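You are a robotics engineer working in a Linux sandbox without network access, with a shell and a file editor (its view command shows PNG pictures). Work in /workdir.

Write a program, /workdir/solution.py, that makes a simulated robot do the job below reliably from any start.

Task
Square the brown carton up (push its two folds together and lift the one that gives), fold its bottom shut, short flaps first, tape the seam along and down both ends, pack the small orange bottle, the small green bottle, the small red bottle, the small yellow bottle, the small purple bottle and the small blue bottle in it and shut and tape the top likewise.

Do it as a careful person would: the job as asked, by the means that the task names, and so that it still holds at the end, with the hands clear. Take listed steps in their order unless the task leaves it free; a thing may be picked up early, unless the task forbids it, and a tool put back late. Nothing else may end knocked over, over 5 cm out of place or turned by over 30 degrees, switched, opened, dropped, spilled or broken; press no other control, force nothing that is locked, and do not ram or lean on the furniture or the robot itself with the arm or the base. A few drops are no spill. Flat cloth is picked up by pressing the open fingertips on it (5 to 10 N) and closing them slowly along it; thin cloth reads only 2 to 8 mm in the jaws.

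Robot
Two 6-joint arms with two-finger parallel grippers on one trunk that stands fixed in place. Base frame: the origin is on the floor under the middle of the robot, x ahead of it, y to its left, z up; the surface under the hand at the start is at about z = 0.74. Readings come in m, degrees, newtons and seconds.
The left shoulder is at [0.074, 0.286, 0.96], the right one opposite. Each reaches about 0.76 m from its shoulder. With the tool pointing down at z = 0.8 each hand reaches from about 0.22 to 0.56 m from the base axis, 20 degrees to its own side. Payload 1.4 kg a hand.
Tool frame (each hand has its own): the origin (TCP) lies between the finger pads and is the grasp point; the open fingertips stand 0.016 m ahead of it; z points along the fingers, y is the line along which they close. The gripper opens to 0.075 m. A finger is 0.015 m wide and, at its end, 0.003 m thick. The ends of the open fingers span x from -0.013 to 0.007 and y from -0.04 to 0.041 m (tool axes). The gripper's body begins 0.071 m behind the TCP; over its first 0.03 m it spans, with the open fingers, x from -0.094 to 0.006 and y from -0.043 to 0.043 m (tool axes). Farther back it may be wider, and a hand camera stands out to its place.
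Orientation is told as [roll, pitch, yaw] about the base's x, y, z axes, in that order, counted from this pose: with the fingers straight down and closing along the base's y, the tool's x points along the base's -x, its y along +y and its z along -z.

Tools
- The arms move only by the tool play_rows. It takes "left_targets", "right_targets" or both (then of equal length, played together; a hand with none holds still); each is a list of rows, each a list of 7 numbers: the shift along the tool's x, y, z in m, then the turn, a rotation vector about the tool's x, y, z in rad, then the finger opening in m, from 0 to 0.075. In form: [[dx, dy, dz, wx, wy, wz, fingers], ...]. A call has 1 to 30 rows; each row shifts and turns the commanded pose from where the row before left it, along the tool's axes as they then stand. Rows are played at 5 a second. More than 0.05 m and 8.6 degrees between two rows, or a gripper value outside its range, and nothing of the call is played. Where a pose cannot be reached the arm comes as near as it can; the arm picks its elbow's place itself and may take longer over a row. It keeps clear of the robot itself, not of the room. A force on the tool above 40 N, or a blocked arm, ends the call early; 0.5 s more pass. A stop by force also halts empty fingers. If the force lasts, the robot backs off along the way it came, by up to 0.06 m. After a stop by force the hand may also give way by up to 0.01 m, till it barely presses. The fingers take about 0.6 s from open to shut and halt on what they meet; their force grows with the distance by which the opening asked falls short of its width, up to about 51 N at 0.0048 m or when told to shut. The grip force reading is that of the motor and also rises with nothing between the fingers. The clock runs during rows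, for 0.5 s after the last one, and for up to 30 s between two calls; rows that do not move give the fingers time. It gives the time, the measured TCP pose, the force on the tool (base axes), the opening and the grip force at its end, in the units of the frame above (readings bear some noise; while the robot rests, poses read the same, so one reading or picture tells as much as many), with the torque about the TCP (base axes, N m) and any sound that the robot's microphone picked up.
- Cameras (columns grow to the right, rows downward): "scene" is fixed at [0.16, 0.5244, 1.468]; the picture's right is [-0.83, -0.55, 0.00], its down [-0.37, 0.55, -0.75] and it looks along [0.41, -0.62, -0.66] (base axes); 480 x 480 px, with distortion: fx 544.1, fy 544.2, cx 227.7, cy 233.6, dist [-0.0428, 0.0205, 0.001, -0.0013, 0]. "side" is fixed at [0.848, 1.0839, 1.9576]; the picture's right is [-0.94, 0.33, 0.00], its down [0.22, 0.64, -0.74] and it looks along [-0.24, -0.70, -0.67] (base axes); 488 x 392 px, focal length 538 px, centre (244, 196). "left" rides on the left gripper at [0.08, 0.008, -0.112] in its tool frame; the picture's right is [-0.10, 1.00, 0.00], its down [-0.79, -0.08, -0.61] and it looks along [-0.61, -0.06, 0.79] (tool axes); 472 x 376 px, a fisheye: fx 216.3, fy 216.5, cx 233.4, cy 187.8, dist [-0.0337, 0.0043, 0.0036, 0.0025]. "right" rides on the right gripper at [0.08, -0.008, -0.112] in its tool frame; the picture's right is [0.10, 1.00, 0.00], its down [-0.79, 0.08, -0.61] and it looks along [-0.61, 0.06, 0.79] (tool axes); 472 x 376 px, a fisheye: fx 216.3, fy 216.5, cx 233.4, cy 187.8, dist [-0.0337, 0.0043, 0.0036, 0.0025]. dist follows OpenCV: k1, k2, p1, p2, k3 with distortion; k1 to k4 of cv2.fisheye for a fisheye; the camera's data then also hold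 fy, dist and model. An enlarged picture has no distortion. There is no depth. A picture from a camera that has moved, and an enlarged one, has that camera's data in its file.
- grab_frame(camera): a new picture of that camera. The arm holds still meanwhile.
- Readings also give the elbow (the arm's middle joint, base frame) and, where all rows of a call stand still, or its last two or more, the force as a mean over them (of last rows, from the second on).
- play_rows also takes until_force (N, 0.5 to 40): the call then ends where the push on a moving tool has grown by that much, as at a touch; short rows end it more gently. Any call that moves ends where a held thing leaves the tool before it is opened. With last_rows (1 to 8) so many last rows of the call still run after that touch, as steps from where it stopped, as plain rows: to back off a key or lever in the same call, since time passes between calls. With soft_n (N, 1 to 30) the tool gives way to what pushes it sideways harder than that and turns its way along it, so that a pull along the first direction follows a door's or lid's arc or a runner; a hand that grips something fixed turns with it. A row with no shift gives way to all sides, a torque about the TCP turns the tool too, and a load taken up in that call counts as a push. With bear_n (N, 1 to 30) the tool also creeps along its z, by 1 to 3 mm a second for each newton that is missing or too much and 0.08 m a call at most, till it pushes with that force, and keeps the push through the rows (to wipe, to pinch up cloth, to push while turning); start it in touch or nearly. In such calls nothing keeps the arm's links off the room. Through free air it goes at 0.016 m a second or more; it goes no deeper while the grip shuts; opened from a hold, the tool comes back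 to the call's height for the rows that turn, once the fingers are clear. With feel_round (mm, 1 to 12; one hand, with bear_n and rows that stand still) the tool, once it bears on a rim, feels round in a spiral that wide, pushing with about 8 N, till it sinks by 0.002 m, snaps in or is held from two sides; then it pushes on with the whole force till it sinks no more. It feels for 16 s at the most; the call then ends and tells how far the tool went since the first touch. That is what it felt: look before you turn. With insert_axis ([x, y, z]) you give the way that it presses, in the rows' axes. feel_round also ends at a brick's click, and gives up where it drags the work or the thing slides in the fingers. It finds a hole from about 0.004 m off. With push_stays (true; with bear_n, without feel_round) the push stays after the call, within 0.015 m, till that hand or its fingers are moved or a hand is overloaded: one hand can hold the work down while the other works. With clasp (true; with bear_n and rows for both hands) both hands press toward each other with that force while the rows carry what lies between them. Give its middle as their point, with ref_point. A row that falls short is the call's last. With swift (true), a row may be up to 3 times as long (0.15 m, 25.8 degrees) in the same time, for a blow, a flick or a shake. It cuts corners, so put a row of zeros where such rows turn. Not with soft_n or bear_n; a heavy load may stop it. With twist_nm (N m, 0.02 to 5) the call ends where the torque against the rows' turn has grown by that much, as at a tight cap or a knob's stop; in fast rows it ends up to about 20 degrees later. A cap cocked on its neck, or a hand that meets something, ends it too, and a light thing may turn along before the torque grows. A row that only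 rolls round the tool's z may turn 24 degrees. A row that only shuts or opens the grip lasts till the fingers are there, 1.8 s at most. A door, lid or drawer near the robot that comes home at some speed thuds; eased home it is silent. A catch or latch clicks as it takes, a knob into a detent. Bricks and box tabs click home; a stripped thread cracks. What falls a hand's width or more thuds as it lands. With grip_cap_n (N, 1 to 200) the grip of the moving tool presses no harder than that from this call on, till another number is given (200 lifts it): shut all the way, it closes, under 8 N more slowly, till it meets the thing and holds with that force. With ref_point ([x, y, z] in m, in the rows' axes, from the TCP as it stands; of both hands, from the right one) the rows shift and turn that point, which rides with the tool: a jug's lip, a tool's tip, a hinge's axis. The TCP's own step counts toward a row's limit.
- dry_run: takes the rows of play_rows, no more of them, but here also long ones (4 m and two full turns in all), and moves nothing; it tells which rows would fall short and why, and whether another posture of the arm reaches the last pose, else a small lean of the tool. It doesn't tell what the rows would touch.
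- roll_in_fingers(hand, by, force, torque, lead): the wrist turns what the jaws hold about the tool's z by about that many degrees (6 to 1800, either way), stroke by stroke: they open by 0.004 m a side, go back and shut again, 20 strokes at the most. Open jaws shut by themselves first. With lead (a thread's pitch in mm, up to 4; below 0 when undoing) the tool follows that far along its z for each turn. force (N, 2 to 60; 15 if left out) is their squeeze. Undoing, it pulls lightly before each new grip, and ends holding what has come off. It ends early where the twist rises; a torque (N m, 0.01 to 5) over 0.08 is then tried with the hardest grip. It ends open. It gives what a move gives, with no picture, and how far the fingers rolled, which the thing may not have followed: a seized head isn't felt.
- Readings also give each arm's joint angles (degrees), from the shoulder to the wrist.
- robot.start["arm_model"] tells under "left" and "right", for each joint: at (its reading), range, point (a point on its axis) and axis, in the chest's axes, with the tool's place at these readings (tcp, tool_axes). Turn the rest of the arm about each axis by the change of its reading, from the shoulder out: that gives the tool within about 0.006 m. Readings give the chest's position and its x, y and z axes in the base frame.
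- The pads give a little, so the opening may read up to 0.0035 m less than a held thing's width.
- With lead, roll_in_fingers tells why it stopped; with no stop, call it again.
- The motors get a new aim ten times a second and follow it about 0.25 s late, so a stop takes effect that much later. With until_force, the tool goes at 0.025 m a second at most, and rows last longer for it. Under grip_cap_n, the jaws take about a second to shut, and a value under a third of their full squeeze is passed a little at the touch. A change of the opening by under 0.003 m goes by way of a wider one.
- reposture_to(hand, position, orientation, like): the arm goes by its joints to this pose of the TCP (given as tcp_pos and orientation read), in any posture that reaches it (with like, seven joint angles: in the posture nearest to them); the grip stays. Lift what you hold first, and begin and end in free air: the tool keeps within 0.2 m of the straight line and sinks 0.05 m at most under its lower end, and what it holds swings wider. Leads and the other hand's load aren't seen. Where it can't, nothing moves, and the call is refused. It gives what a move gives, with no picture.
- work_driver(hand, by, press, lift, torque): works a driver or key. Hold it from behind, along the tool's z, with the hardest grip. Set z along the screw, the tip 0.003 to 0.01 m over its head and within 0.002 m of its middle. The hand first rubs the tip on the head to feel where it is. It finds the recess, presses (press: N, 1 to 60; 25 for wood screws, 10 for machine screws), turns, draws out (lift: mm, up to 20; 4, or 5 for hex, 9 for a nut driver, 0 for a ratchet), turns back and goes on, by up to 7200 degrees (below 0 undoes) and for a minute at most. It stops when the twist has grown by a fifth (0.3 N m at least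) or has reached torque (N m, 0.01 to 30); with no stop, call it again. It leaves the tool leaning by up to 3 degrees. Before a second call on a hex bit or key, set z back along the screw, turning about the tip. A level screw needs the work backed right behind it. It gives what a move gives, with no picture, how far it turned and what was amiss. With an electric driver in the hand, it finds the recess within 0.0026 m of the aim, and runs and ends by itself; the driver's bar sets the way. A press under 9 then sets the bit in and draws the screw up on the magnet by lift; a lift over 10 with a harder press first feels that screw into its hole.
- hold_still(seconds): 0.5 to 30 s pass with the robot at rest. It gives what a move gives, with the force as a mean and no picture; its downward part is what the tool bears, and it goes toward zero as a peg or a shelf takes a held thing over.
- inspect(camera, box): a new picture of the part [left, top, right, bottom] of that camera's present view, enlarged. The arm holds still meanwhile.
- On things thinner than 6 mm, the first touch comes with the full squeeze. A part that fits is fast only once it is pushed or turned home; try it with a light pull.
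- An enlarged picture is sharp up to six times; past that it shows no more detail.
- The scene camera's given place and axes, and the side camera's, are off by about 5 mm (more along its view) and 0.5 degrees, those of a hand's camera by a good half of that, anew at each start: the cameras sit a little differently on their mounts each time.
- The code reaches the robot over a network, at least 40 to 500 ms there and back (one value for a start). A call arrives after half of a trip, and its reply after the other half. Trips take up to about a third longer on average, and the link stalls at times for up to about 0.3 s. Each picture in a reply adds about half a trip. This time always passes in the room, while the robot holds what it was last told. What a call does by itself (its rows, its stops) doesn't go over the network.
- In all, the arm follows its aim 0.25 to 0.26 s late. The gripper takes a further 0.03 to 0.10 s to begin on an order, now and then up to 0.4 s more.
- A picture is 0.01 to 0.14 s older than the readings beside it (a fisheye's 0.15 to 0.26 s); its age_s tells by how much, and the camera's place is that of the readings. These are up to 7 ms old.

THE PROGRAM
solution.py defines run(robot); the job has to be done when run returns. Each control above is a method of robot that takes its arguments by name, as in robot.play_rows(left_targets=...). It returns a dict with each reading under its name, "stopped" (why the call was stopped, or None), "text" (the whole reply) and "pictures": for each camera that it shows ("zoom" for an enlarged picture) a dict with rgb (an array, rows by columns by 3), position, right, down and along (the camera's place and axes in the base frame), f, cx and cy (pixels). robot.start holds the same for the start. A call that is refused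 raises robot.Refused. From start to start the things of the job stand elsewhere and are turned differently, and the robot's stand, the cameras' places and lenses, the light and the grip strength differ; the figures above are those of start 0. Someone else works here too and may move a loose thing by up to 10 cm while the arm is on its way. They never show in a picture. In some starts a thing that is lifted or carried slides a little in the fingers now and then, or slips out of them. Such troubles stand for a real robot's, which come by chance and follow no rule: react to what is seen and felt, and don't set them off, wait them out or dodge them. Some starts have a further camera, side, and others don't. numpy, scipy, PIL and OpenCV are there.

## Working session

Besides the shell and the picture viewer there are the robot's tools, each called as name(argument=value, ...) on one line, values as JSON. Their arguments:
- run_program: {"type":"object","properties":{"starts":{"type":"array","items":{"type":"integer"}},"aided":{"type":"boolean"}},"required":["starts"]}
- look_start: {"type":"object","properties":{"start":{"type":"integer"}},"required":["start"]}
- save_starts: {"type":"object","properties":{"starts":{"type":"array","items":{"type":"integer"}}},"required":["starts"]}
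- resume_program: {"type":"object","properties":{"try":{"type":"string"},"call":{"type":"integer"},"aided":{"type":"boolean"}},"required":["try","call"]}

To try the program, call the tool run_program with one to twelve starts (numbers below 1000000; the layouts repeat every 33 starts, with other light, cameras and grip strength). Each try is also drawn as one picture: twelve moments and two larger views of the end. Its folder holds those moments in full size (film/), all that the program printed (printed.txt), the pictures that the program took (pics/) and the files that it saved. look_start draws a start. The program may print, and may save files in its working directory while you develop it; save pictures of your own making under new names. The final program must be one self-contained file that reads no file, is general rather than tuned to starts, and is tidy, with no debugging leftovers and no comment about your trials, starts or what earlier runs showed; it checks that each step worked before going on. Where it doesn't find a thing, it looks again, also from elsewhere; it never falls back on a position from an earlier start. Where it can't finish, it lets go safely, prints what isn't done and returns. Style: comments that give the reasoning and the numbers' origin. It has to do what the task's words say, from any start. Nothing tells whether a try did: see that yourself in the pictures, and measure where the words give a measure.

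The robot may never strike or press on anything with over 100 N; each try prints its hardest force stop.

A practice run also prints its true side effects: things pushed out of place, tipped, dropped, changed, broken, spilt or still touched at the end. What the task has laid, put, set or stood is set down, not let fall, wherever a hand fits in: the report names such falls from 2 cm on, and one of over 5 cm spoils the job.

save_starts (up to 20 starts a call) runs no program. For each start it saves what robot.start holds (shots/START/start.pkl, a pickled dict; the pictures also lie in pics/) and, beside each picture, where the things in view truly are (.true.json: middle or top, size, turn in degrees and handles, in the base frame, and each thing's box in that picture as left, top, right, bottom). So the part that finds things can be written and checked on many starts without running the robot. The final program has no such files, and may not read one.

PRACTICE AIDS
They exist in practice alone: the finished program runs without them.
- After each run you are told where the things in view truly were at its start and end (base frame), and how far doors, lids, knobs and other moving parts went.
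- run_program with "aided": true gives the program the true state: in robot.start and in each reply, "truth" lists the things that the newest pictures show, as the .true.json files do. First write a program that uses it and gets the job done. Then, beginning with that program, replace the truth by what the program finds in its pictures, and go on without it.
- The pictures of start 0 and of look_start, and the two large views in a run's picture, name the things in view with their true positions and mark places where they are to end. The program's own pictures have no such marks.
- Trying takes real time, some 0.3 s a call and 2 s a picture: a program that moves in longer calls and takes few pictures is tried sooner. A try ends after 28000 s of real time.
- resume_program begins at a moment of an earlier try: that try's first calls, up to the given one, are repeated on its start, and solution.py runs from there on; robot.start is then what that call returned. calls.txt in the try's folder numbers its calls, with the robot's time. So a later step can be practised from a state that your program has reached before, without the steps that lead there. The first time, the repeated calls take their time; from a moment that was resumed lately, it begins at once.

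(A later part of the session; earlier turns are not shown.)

View /workdir/v/a.png

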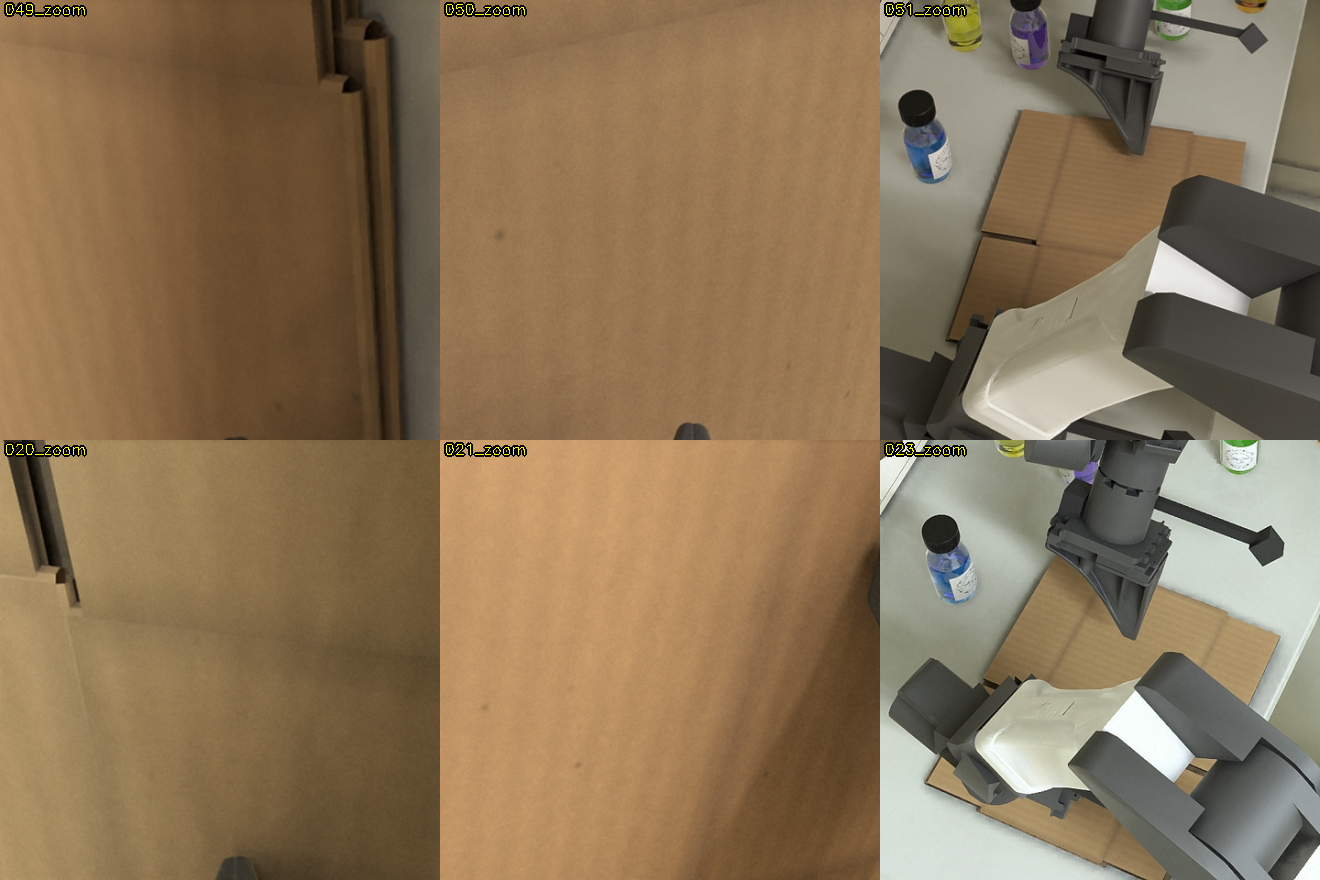

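View /workdir/v/b.png

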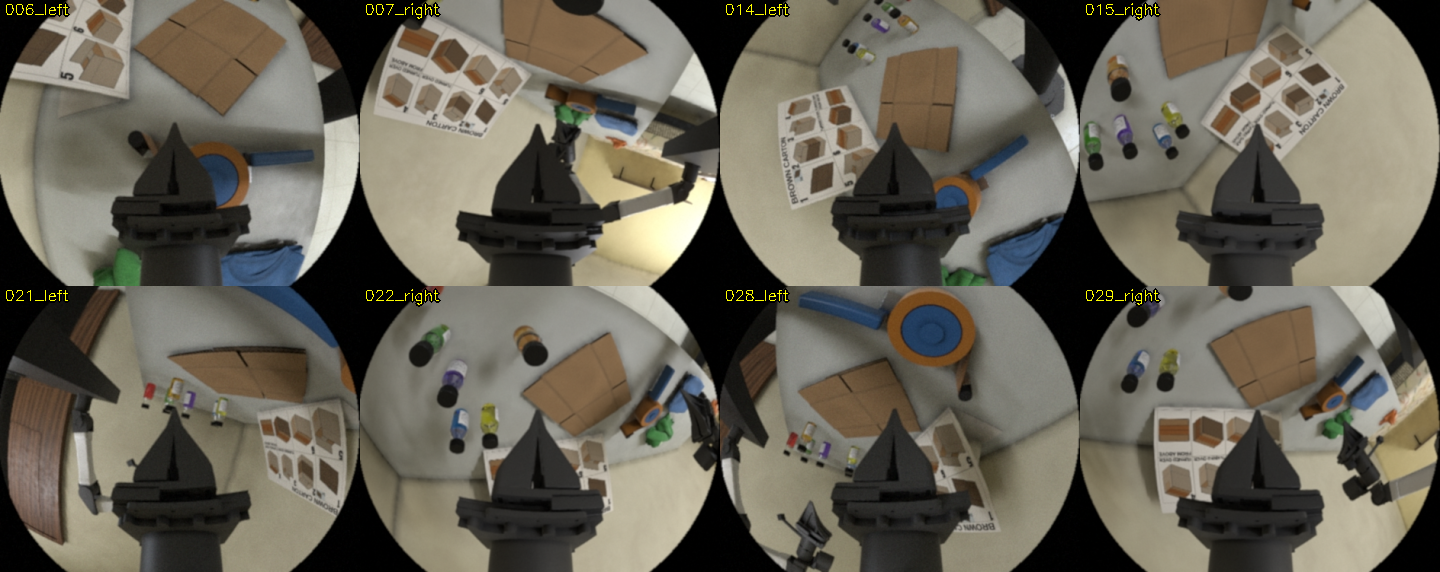

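```bash
cd /workdir; ls; cat src/base.py; cat src/dbg.py
```

```text
__pycache__
pics
runs
shots
solution.py
src
start0
tools
v
import numpy as np
import cv2
from scipy.spatial.transform import Rotation

TABLE = 0.74
HANDS = ("left", "right")
SIDE = {"left": 1.0, "right": -1.0}
OPEN = 0.075
X, Y, Z = np.eye(3)
DOWN = np.diag([-1.0, 1.0, -1.0])


def vec(*a):
    return np.array(a, float)


def unit(v):
    v = np.asarray(v, float)
    return v / np.linalg.norm(v)


def rot(axis, deg):
    return Rotation.from_rotvec(unit(axis) * np.radians(deg)).as_matrix()


def pose(p, R=None):
    T = np.eye(4)
    T[:3, 3] = p
    if R is not None:
        T[:3, :3] = R
    return T


def inv(T):
    return pose(-T[:3, :3].T @ T[:3, 3], T[:3, :3].T)


def apply(T, P):
    return np.asarray(P, float) @ T[:3, :3].T + T[:3, 3]


def shifted(T, d):
    return pose(T[:3, 3] + d, T[:3, :3])


def turned(T, point, axis, deg):
    R = rot(axis, deg)
    return pose(point + R @ (T[:3, 3] - point), R @ T[:3, :3])


def axes(z, x=None, y=None):
    z = unit(z)
    if y is None:
        y = unit(np.cross(z, x))
        return np.column_stack([np.cross(y, z), y, z])
    x = unit(np.cross(y, z))
    return np.column_stack([x, np.cross(z, x), z])


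def rotvec(R):
    return Rotation.from_matrix(R).as_rotvec()


def blend(A, B, s):
    w = rotvec(A[:3, :3].T @ B[:3, :3])
    return pose((1 - s) * A[:3, 3] + s * B[:3, 3], A[:3, :3] @ Rotation.from_rotvec(s * w).as_matrix())


def gap(A, B):
    return np.linalg.norm(A[:3, 3] - B[:3, 3]), np.degrees(np.linalg.norm(rotvec(A[:3, :3].T @ B[:3, :3])))


def wrap(deg):
    return (deg + 180.0) % 360.0 - 180.0


def cosd(a):
    return np.cos(np.radians(a))


def sind(a):
    return np.sin(np.radians(a))


def atan2d(a, b):
    return np.degrees(np.arctan2(a, b))


# Arm lengths, from the joint points in robot.start["arm_model"].
UPPER, FORE, WRIST, FORE_BEND = 0.264, 0.2523, 0.074, 13.76
WRIST_TO_TCP = vec(0.044, 0.0, 0.1665)
LIMITS = np.array([[-148, 173], [-88, 118], [16, 175], [-88, 88], [2, 178], [-118, 118]], float)
TIP = vec(-0.003, 0.0, 0.016)


def ik(hand, T):
    s = SIDE[hand]
    R = T[:3, :3]
    w = T[:3, 3] - R @ WRIST_TO_TCP - vec(0.06, 0.3 * s, 0.96)
    az = atan2d(w[1], w[0])
    out, nrm = vec(cosd(az), sind(az), 0), vec(-sind(az), cosd(az), 0)
    z = R[:, 2]
    elev = atan2d(z[2], z @ out)
    if elev > 90:
        elev -= 360
    side = np.degrees(np.arcsin(np.clip(z @ nrm, -1, 1)))
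    r, h = w @ out - 0.02 - WRIST * cosd(elev), w[2] - WRIST * sind(elev)
    c = (r * r + h * h - UPPER ** 2 - FORE ** 2) / (2 * UPPER * FORE)
    bend = np.degrees(np.arccos(np.clip(c, -1, 1)))
    up = atan2d(h, r) + atan2d(FORE * sind(bend), UPPER + FORE * cosd(bend))
    j2, j3 = 90 - up, bend + FORE_BEND
    x0 = sind(elev) * out - cosd(elev) * Z
    roll = atan2d(np.cross(x0, R[:, 0]) @ z, x0 @ R[:, 0])
    return vec(-s * az, j2, j3 - 300 * max(c - 1, 0), 90 - j2 - j3 - elev, 90 + s * side, -s * roll)


def fk(hand, q, points=False):
    s = SIDE[hand]
    az = -s * q[0]
    out, nrm = vec(cosd(az), sind(az), 0), vec(-sind(az), cosd(az), 0)
    def way(e):
        return cosd(e) * out + sind(e) * Z
    elev = 90 - q[1] - q[2] - q[3]
    sh = vec(0.06, 0.3 * s, 0.96) + 0.02 * out
    el = sh + UPPER * way(90 - q[1])
    wr = el + FORE * way(90 + FORE_BEND - q[1] - q[2])
    w = wr + WRIST * way(elev)
    side = s * (q[4] - 90)
    z = cosd(side) * way(elev) + sind(side) * nrm
    x0 = way(elev - 90)
    x = cosd(q[5]) * x0 - s * sind(q[5]) * np.cross(z, x0)
    R = np.column_stack([x, np.cross(z, x), z])
    T = pose(w + R @ WRIST_TO_TCP, R)
    return (T, np.array([sh, el, wr, w])) if points else T


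def margin(hand, T):
    q = ik(hand, T)
    return min((q - LIMITS[:, 0]).min(), (LIMITS[:, 1] - q).min())


def at(p, R, ref=TIP):
    """The tool pose that has the tool's point ref at p."""
    return pose(np.asarray(p, float) - R @ ref, R)


def project(cam, P):
    d = np.asarray(P, float) - cam["position"]
    x, y, z = d @ cam["right"], d @ cam["down"], d @ cam["along"]
    if cam.get("model") == "fisheye":
        r = np.maximum(np.hypot(x, y), 1e-9)
        t, k = np.arctan2(r, z), cam["dist"]
        s = t * (1 + k[0] * t ** 2 + k[1] * t ** 4 + k[2] * t ** 6 + k[3] * t ** 8) / r
        a, b = x * s, y * s
    else:
        z = np.maximum(z, 1e-3)
        a, b = x / z, y / z
        if cam.get("model") == "radial":
            k1, k2, p1, p2, k3 = cam["dist"]
            r2 = a * a + b * b
            s = 1 + k1 * r2 + k2 * r2 ** 2 + k3 * r2 ** 3
            a, b = a * s + 2 * p1 * a * b + p2 * (r2 + 2 * a * a), b * s + p1 * (r2 + 2 * b * b) + 2 * p2 * a * b
    return np.stack([cam["f"] * a + cam["cx"], cam.get("fy", cam["f"]) * b + cam["cy"]], -1)


class Arms:
    def __init__(self, robot):
        self.robot = robot
        self.last = robot.start if "left_tcp_pos" in robot.start else robot.hold_still(seconds=0.5)
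        self.cmd = {h: self.read(h) for h in HANDS}
        self.grip = {h: OPEN if self.width(h) > 0.07 else 0.0 for h in HANDS}

    def read(self, hand):
        R = Rotation.from_euler("xyz", self.last[hand + "_orientation"], degrees=True).as_matrix() @ DOWN
        return pose(self.last[hand + "_tcp_pos"], R)

    def width(self, hand):
        return self.last[hand + "_grip_width"]

    def force(self, hand):
        return np.array(self.last.get(hand + "_mean force", self.last[hand + "_ft_force"]))

    def play(self, paths, **options):
        """paths: {hand: [(pose, opening), ...]}, one entry a row."""
        n = max(len(p) for p in paths.values())
        for first in range(0, n, 30):
            rows = {}
            for hand, path in paths.items():
                rows[hand + "_targets"] = out = []
                for i in range(first, min(n, first + 30)):
                    T, g = path[min(i, len(path) - 1)]
                    D = inv(self.cmd[hand]) @ T
                    out.append([float(a) for a in (*D[:3, 3], *rotvec(D[:3, :3]), g)])
                    self.cmd[hand], self.grip[hand] = T, g
            self.last = self.robot.play_rows(**rows, **options)
            short = "out of reach" in self.last["text"]
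            if self.last["stopped"] or short:
                print("!!", self.last["time_s"], str(self.last["stopped"])[:95], [l[:6] + l[50:] for l in self.last["text"].split("\n") if "reach" in l])
                for hand in paths:
                    self.cmd[hand] = self.read(hand)
                return False
        return True

    def rows_to(self, hand, goals, grip=None, speed=0.15, spin=40.0, ref=None):
        path, T = [], self.cmd[hand]
        g = self.grip[hand] if grip is None else grip
        F = np.eye(4) if ref is None else pose(ref)
        for G in ([goals] if isinstance(goals, np.ndarray) else goals):
            d, a = gap(T, G)
            n = int(np.ceil(max(d / (0.2 * speed), a / (0.2 * spin), 1e-6)))
            path += [(blend(T @ F, G @ F, (i + 1) / n) @ inv(F), g) for i in range(n)]
            T = G
        return path

    def move(self, hand, goals, grip=None, speed=0.15, spin=40.0, ref=None, **options):
        return self.play({hand: self.rows_to(hand, goals, grip, speed, spin, ref)}, **options)

    def move_both(self, left, right, grips=(None, None), speed=0.15, spin=40.0, **options):
        return self.play({h: self.rows_to(h, G, g, speed, spin) for h, G, g in zip(HANDS, (left, right), grips)}, **options)

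    def fingers(self, hand, opening, **options):
        return self.play({hand: [(self.cmd[hand], opening)]}, **options)

    def reposture(self, hand, T):
        angles = Rotation.from_matrix(T[:3, :3] @ DOWN).as_euler("xyz", degrees=True)
        q = ik(hand, T)
        self.last = self.robot.reposture_to(hand=hand, position=T[:3, 3].tolist(), orientation=angles.tolist(),
                                            like=np.insert(q, 2, 0.0).tolist())
        self.cmd[hand] = self.read(hand) if self.last["stopped"] else T


STIFF = vec(80, 80, 80, 10, 10, 10)


def jacobian(hand, q, ref=TIP):
    T = fk(hand, q)
    J = np.zeros((6, 6))
    for i in range(6):
        D = fk(hand, q + 0.01 * np.eye(6)[i])
        J[:, i] = np.r_[apply(D, ref) - apply(T, ref), rotvec(D[:3, :3] @ T[:3, :3].T)] / np.radians(0.01)
    return J


def pushing(hand, T, force, ref=TIP, moment=(0, 0, 0)):
    """The command at which the arm, truly at T, pushes with that force at the tool's point ref."""
    q = ik(hand, T)
    return fk(hand, q + np.degrees(jacobian(hand, q, ref).T @ np.r_[force, moment] / STIFF))


# ---- practice helpers ----
import pickle, time
np.set_printoptions(precision=4, suppress=True, linewidth=200)
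TRUTH = {}
def truth(r):
    for t in r.get('truth', []): TRUTH[t['name']] = t
    return {t['name']: t for t in r.get('truth', [])}
def zoom(robot, cam, P, half=0.15):
    c = robot.start['pictures'].get(cam) if cam in ('scene', 'side') else None
    if c is None:
        c = CAMS.get(cam) if cam in ('scene', 'side') else None
    if c is None:
        c = CAMS[cam] = robot.grab_frame(camera=cam)['pictures'][cam]
    q = project(c, P); h = c['f'] * half / np.linalg.norm(np.asarray(P) - c['position'])
    H, W = c['rgb'].shape[:2]
    q = np.clip(q, h, [W - h, H - h])
    r = robot.inspect(camera=cam, box=[int(max(q[0] - h, 0)), int(max(q[1] - h, 0)), int(min(q[0] + h, W)), int(min(q[1] + h, H))])
    return r
CAMS = {}
def state(A, tag='', hands=HANDS, r=None):
    t = truth(r or A.last)
    s = '%s t=%.0f' % (tag, A.last['time_s'])
    for h in hands:
        e = (A.read(h)[:3, 3] - A.cmd[h][:3, 3]) * 1000
        w = np.degrees(rotvec(A.read(h)[:3, :3] @ A.cmd[h][:3, :3].T))
        s += ' | %s e(%.0f %.0f %.0f; %.0f %.0f %.0f) F(%.1f %.1f %.1f) w%.1f' % (h[0], *e, *w, *A.force(h), A.width(h) * 1000)
    c = t.get('brown carton')
    if c: s += ' | C %s y%.0f t%.0f' % (c['centre'], c.get('yaw', 999), c.get('tilt', 999))
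    for n, v in sorted(t.items()):
        if 'now' in v and abs(v['now']) > 0.5 and n[13:] not in ('back wall', 'right wall' if 'brown carton left wall' in t else ''): s += ' %s%.0f' % (''.join(w[0] for w in n.split()[2:]).replace('bf', 'B').replace('tf', 'T'), v['now'])
    g = t.get('blue tape gun')
    if g and abs(g['centre'][2] - 0.769) > 0.001: s += ' | G %s y%.0f t%.0f' % (g['centre'], g['yaw'], g['tilt'])
    for l in A.last['text'].split('\n'):
        if not l.startswith(('left_', 'right_', 'chest', 'time_s', 'stop', 'left hand out', 'right hand out')) and 'joints allow' not in l: s += '\n      > ' + l
    print(s)
import os
RUNNO = int(os.path.basename(os.getcwd()).split('_')[0]) if '/runs/' in os.getcwd() else 0
STARTNO = int(os.getcwd().split('start')[-1].split('_')[0]) if RUNNO else 0
VAR = STARTNO // 33 % 4
class Logged:
    def __init__(s, robot):
        s.r = robot; s.start = robot.start; s.Refused = robot.Refused; s.f = open('log.pkl', 'wb'); s.A = None; s.n = 0
    def __getattr__(s, name):
        def call(**k):
            r = getattr(s.r, name)(**k); s.n += 1
            truth(r)
            pickle.dump(dict(name=name, args=k, n=s.n, wall=time.time(), reply={a: b for a, b in r.items() if a != 'pictures'}, cmd=s.A and dict(s.A.cmd)), s.f); s.f.flush()
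            return r
        return call
def begin(robot):
    robot = Logged(robot); truth(robot.start); robot.A = Arms(robot); return robot, robot.A
import sys, builtins
_out = open('out.txt', 'w') if RUNNO else sys.stdout
def print(*a, **k): builtins.print(*a, **k, file=_out, flush=True)
```

```bash
cd /workdir; cat src/e4.py; cat tools/an.py; cat tools/cam.py; cat tools/mk tools/last; cat /tmp/a.py
```

```text
def run(robot):
    robot, A = begin(robot)
    rng = np.random.default_rng(STARTNO)
    c = TRUTH['brown carton']
    mid = apply(pose(vec(*c['centre']), rot(Z, c['yaw'])), vec(0.055, 0, 0))
    def safe(h, q):
        T, P = fk(h, q, True)
        pts = np.vstack([apply(T, [[0, 0, 0.016], [0.09, 0, -0.11], [-0.09, 0, -0.07]]), P[2:]])
        return (q > LIMITS[:, 0] + 6).all() and (q < LIMITS[:, 1] - 4).all() and (pts[:, 2] > np.where(pts[:, 1] > 0.1, 0.85, 0.90)).all() and (SIDE[h] * pts[:, 1] > 0.09).all() and (pts[:, 0] < 0.66).all() and (pts[:, 0] > 0.2).all()
    def sees(h, q):
        T = fk(h, q); d = unit(apply(inv(T), mid) - vec(0.08, 0, -0.112))
        return d @ unit([-0.25, 0, 0.97]) > cosd(28) and np.linalg.norm(T[:3, 3] - mid) < 0.33
    Q = {}
    for h in HANDS:
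        T = pose(vec(0.35, 0.25 * SIDE[h], 1.0), rot(Y, -20) @ DOWN); A.reposture(h, T); Q[h] = ik(h, T)
    for i in range(72):
        N = {}
        for h in HANDS:
            for k in range(200000):
                if i % 3 == 0:
                    q = rng.uniform([-15, -20, 30, -40, 15, -100], [45, 70, 140, 84, 120, 100])
                    if not (sees(h, q) and safe(h, q)): continue
                else:
                    q = Q[h] + rng.uniform(-1, 1, 6) * (3 if i % 3 == 1 else 7)
                if all(safe(h, Q[h] + s * (q - Q[h])) for s in np.linspace(0.1, 1, 10)): break
            N[h] = q
        n = int(max(2, max(np.abs(N[h] - Q[h]).sum() for h in HANDS) / 8 + 1))
        A.play({h: [(fk(h, Q[h] + (N[h] - Q[h]) * (k + 1) / n), 0.0) for k in range(n)] for h in HANDS})
        Q = N
        if i % 3 == 0:
            for h in HANDS: robot.grab_frame(camera=h)
            A.last = robot.hold_still(seconds=0.5)
import sys,pickle,glob,json,os
sys.path.insert(0,'/workdir/src'); sys.path.insert(0,'/workdir/tools')
from base import *
from cam import load
np.set_printoptions(precision=3,suppress=True,linewidth=200)
def log(d):
    f=open(d+'/log.pkl','rb'); L=[]
    while True:
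        try: L.append(pickle.load(f))
        except EOFError: return L
def rd(r,h): return pose(r[h+'_tcp_pos'],Rotation.from_euler('xyz',r[h+'_orientation'],degrees=True).as_matrix()@DOWN)
def jq(r,h): return np.delete(r[h+'_joint angles'],2)
def scatter(sets,out,cols=3,w=480,h=300):
    ims=[]
    for title,series in sets:
        im=np.full((h,w,3),255,np.uint8); xs=np.concatenate([s[0] for s in series]); ys=np.concatenate([s[1] for s in series])
        x0,x1,y0,y1=xs.min(),xs.max(),ys.min(),ys.max()
        f=lambda x,y:(int(10+(x-x0)/(x1-x0+1e-12)*(w-20)),int(h-10-(y-y0)/(y1-y0+1e-12)*(h-35)))
        cv2.line(im,f(x0,0),f(x1,0),(200,200,200)); cv2.line(im,f(0,y0),f(0,y1),(200,200,200))
        for s,c in zip(series,[(0,0,255),(255,0,0),(0,150,0),(0,0,0),(0,150,255),(200,0,200)]*9):
            for x,y in zip(*s): cv2.circle(im,f(x,y),2,c,-1)
        cv2.putText(im,'%s x[%.3g,%.3g] y[%.3g,%.3g]'%(title,x0,x1,y0,y1),(5,15),0,0.5,(0,0,0),1); cv2.rectangle(im,(0,0),(w-1,h-1),0); ims.append(im)
    while len(ims)%cols: ims.append(ims[0]*0)
    cv2.imwrite(out,np.vstack([np.hstack(ims[i:i+cols]) for i in range(0,len(ims),cols)]))
import json,cv2,numpy as np
def load(p):
    c=json.load(open(p[:-4]+'.json')); c={k:(np.array(v) if isinstance(v,list) else v) for k,v in c.items()}
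    c['rgb']=cv2.imread(p)[:,:,::-1].copy(); return c
def project(c,P):
    P=np.asarray(P,float); d=P-c['position']
    x,y,z=d@c['right'],d@c['down'],d@c['along']
    m=c.get('model')
    if m=='fisheye':
        r=np.hypot(x,y); th=np.arctan2(r,z); k=c['dist']
        s=th*(1+k[0]*th**2+k[1]*th**4+k[2]*th**6+k[3]*th**8)/np.maximum(r,1e-9); a,b=x*s,y*s
    else:
        a,b=x/z,y/z
        if m=='radial':
            k1,k2,p1,p2,k3=c['dist']; r2=a*a+b*b; s=1+k1*r2+k2*r2**2+k3*r2**3
            a,b=a*s+2*p1*a*b+p2*(r2+2*a*a), b*s+p1*(r2+2*b*b)+2*p2*a*b
    return np.stack([c['f']*a+c['cx'],c.get('fy',c['f'])*b+c['cy']],-1)
def rect(c,o,u,v,ur,vr,res,grid=0.01):
    U,V=np.meshgrid(np.arange(ur[0],ur[1],res),np.arange(vr[1],vr[0],-res))
    P=np.array(o)+U[...,None]*np.array(u)+V[...,None]*np.array(v)
    q=project(c,P).astype(np.float32)-0.5
    im=cv2.remap(c['rgb'][:,:,::-1].copy(),q[...,0],q[...,1],cv2.INTER_CUBIC)
    if grid:
        ov=im.copy()
        for a in np.arange(np.ceil(ur[0]/grid),ur[1]/grid):
            x=int(round((a*grid-ur[0])/res)); cv2.line(ov,(x,0),(x,9999),(255,255,0),1); cv2.putText(im,'%d'%round(a*grid*1000),(x+1,12),0,0.4,(0,255,255),1)
        for a in np.arange(np.ceil(vr[0]/grid),vr[1]/grid):
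            y=int(round((vr[1]-a*grid)/res)); cv2.line(ov,(0,y),(9999,y),(255,255,0),1); cv2.putText(im,'%d'%round(a*grid*1000),(1,y-1),0,0.4,(0,255,255),1)
        im=cv2.addWeighted(im,0.8,ov,0.2,0)
    return im
#!/bin/bash
# mk file... : concatenate src files into solution.py
cd /workdir/src; cat "$@" > ../solution.py; python3 -m py_compile ../solution.py
#!/bin/bash
ls -d /workdir/runs/*/ | sort -V | tail -${1:-1}
from an import *
D=[]
for d in sorted(glob.glob('/workdir/runs/010_*')):
    L=[l for l in log(d) if l['name']!='grab_frame']
    print('wall',L[-1]['wall']-L[0]['wall'],L[-1]['reply']['time_s'])
    for h in HANDS:
        R=[];H=[]
        for a,b in zip(L[2:],L[3:]):
            qc=ik(h,b['cmd'][h]); q0=jq(a['reply'],h); q1=jq(b['reply'],h)
            (R if b['name']=='play_rows' else H).append((qc,q0,q1,ik(h,a['cmd'][h])))
        D.append(np.array(R)); H=np.array(H); print('creep',np.abs(H[:,2]-H[:,1]).mean(0))
pickle.dump(D,open('/tmp/D.pkl','wb'))
scatter([('j%d'%(j+1),[(np.clip(R[:,0,j]-R[:,1,j],-9,9),R[:,0,j]-R[:,2,j]) for R in D]) for j in range(6)],'/workdir/v/a.png')
```

View /workdir/start0/pics/000_scene.png

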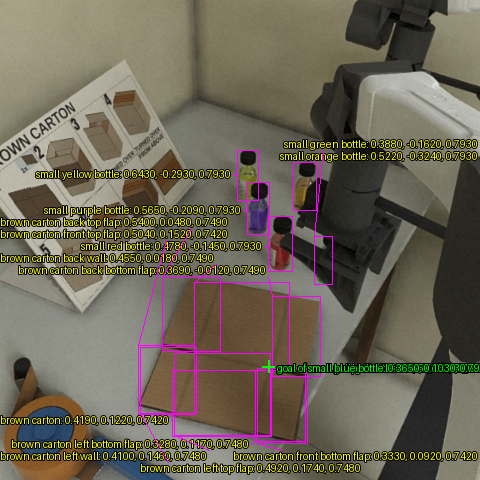

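```bash
cd /workdir; cp /tmp/a.py tools/a.py; cd tools; python3 a.py; cd ..; cat start0/pics/*.true.json 2>/dev/null | head -c 5000; ls shots/0 shots/0/pics; ls runs
```

```text
wall 202.35924005508423 244.9
creep [0.033 0.112 0.175 0.392 0.225 0.512]
creep [0.025 0.063 0.117 0.375 0.283 0.412]
wall 205.9223928451538 254.3
creep [0.042 0.083 0.137 0.317 0.254 0.538]
creep [0.058 0.071 0.067 0.271 0.283 0.712]
shots/0:
pics
start.pkl

shots/0/pics:
000_left.json
000_left.png
000_left.true.json
000_right.json
000_right.png
000_right.true.json
000_scene.json
000_scene.png
000_scene.true.json
000_side.json
000_side.png
000_side.true.json
003_start3
004_start3
005_start0
005_start1
005_start2
005_start3
005_start4
005_start5
006_start5
007_start104
007_start38
007_start5
007_start71
008_start104
008_start38
008_start5
008_start71
009_start38
009_start5
010_start10
010_start8
```

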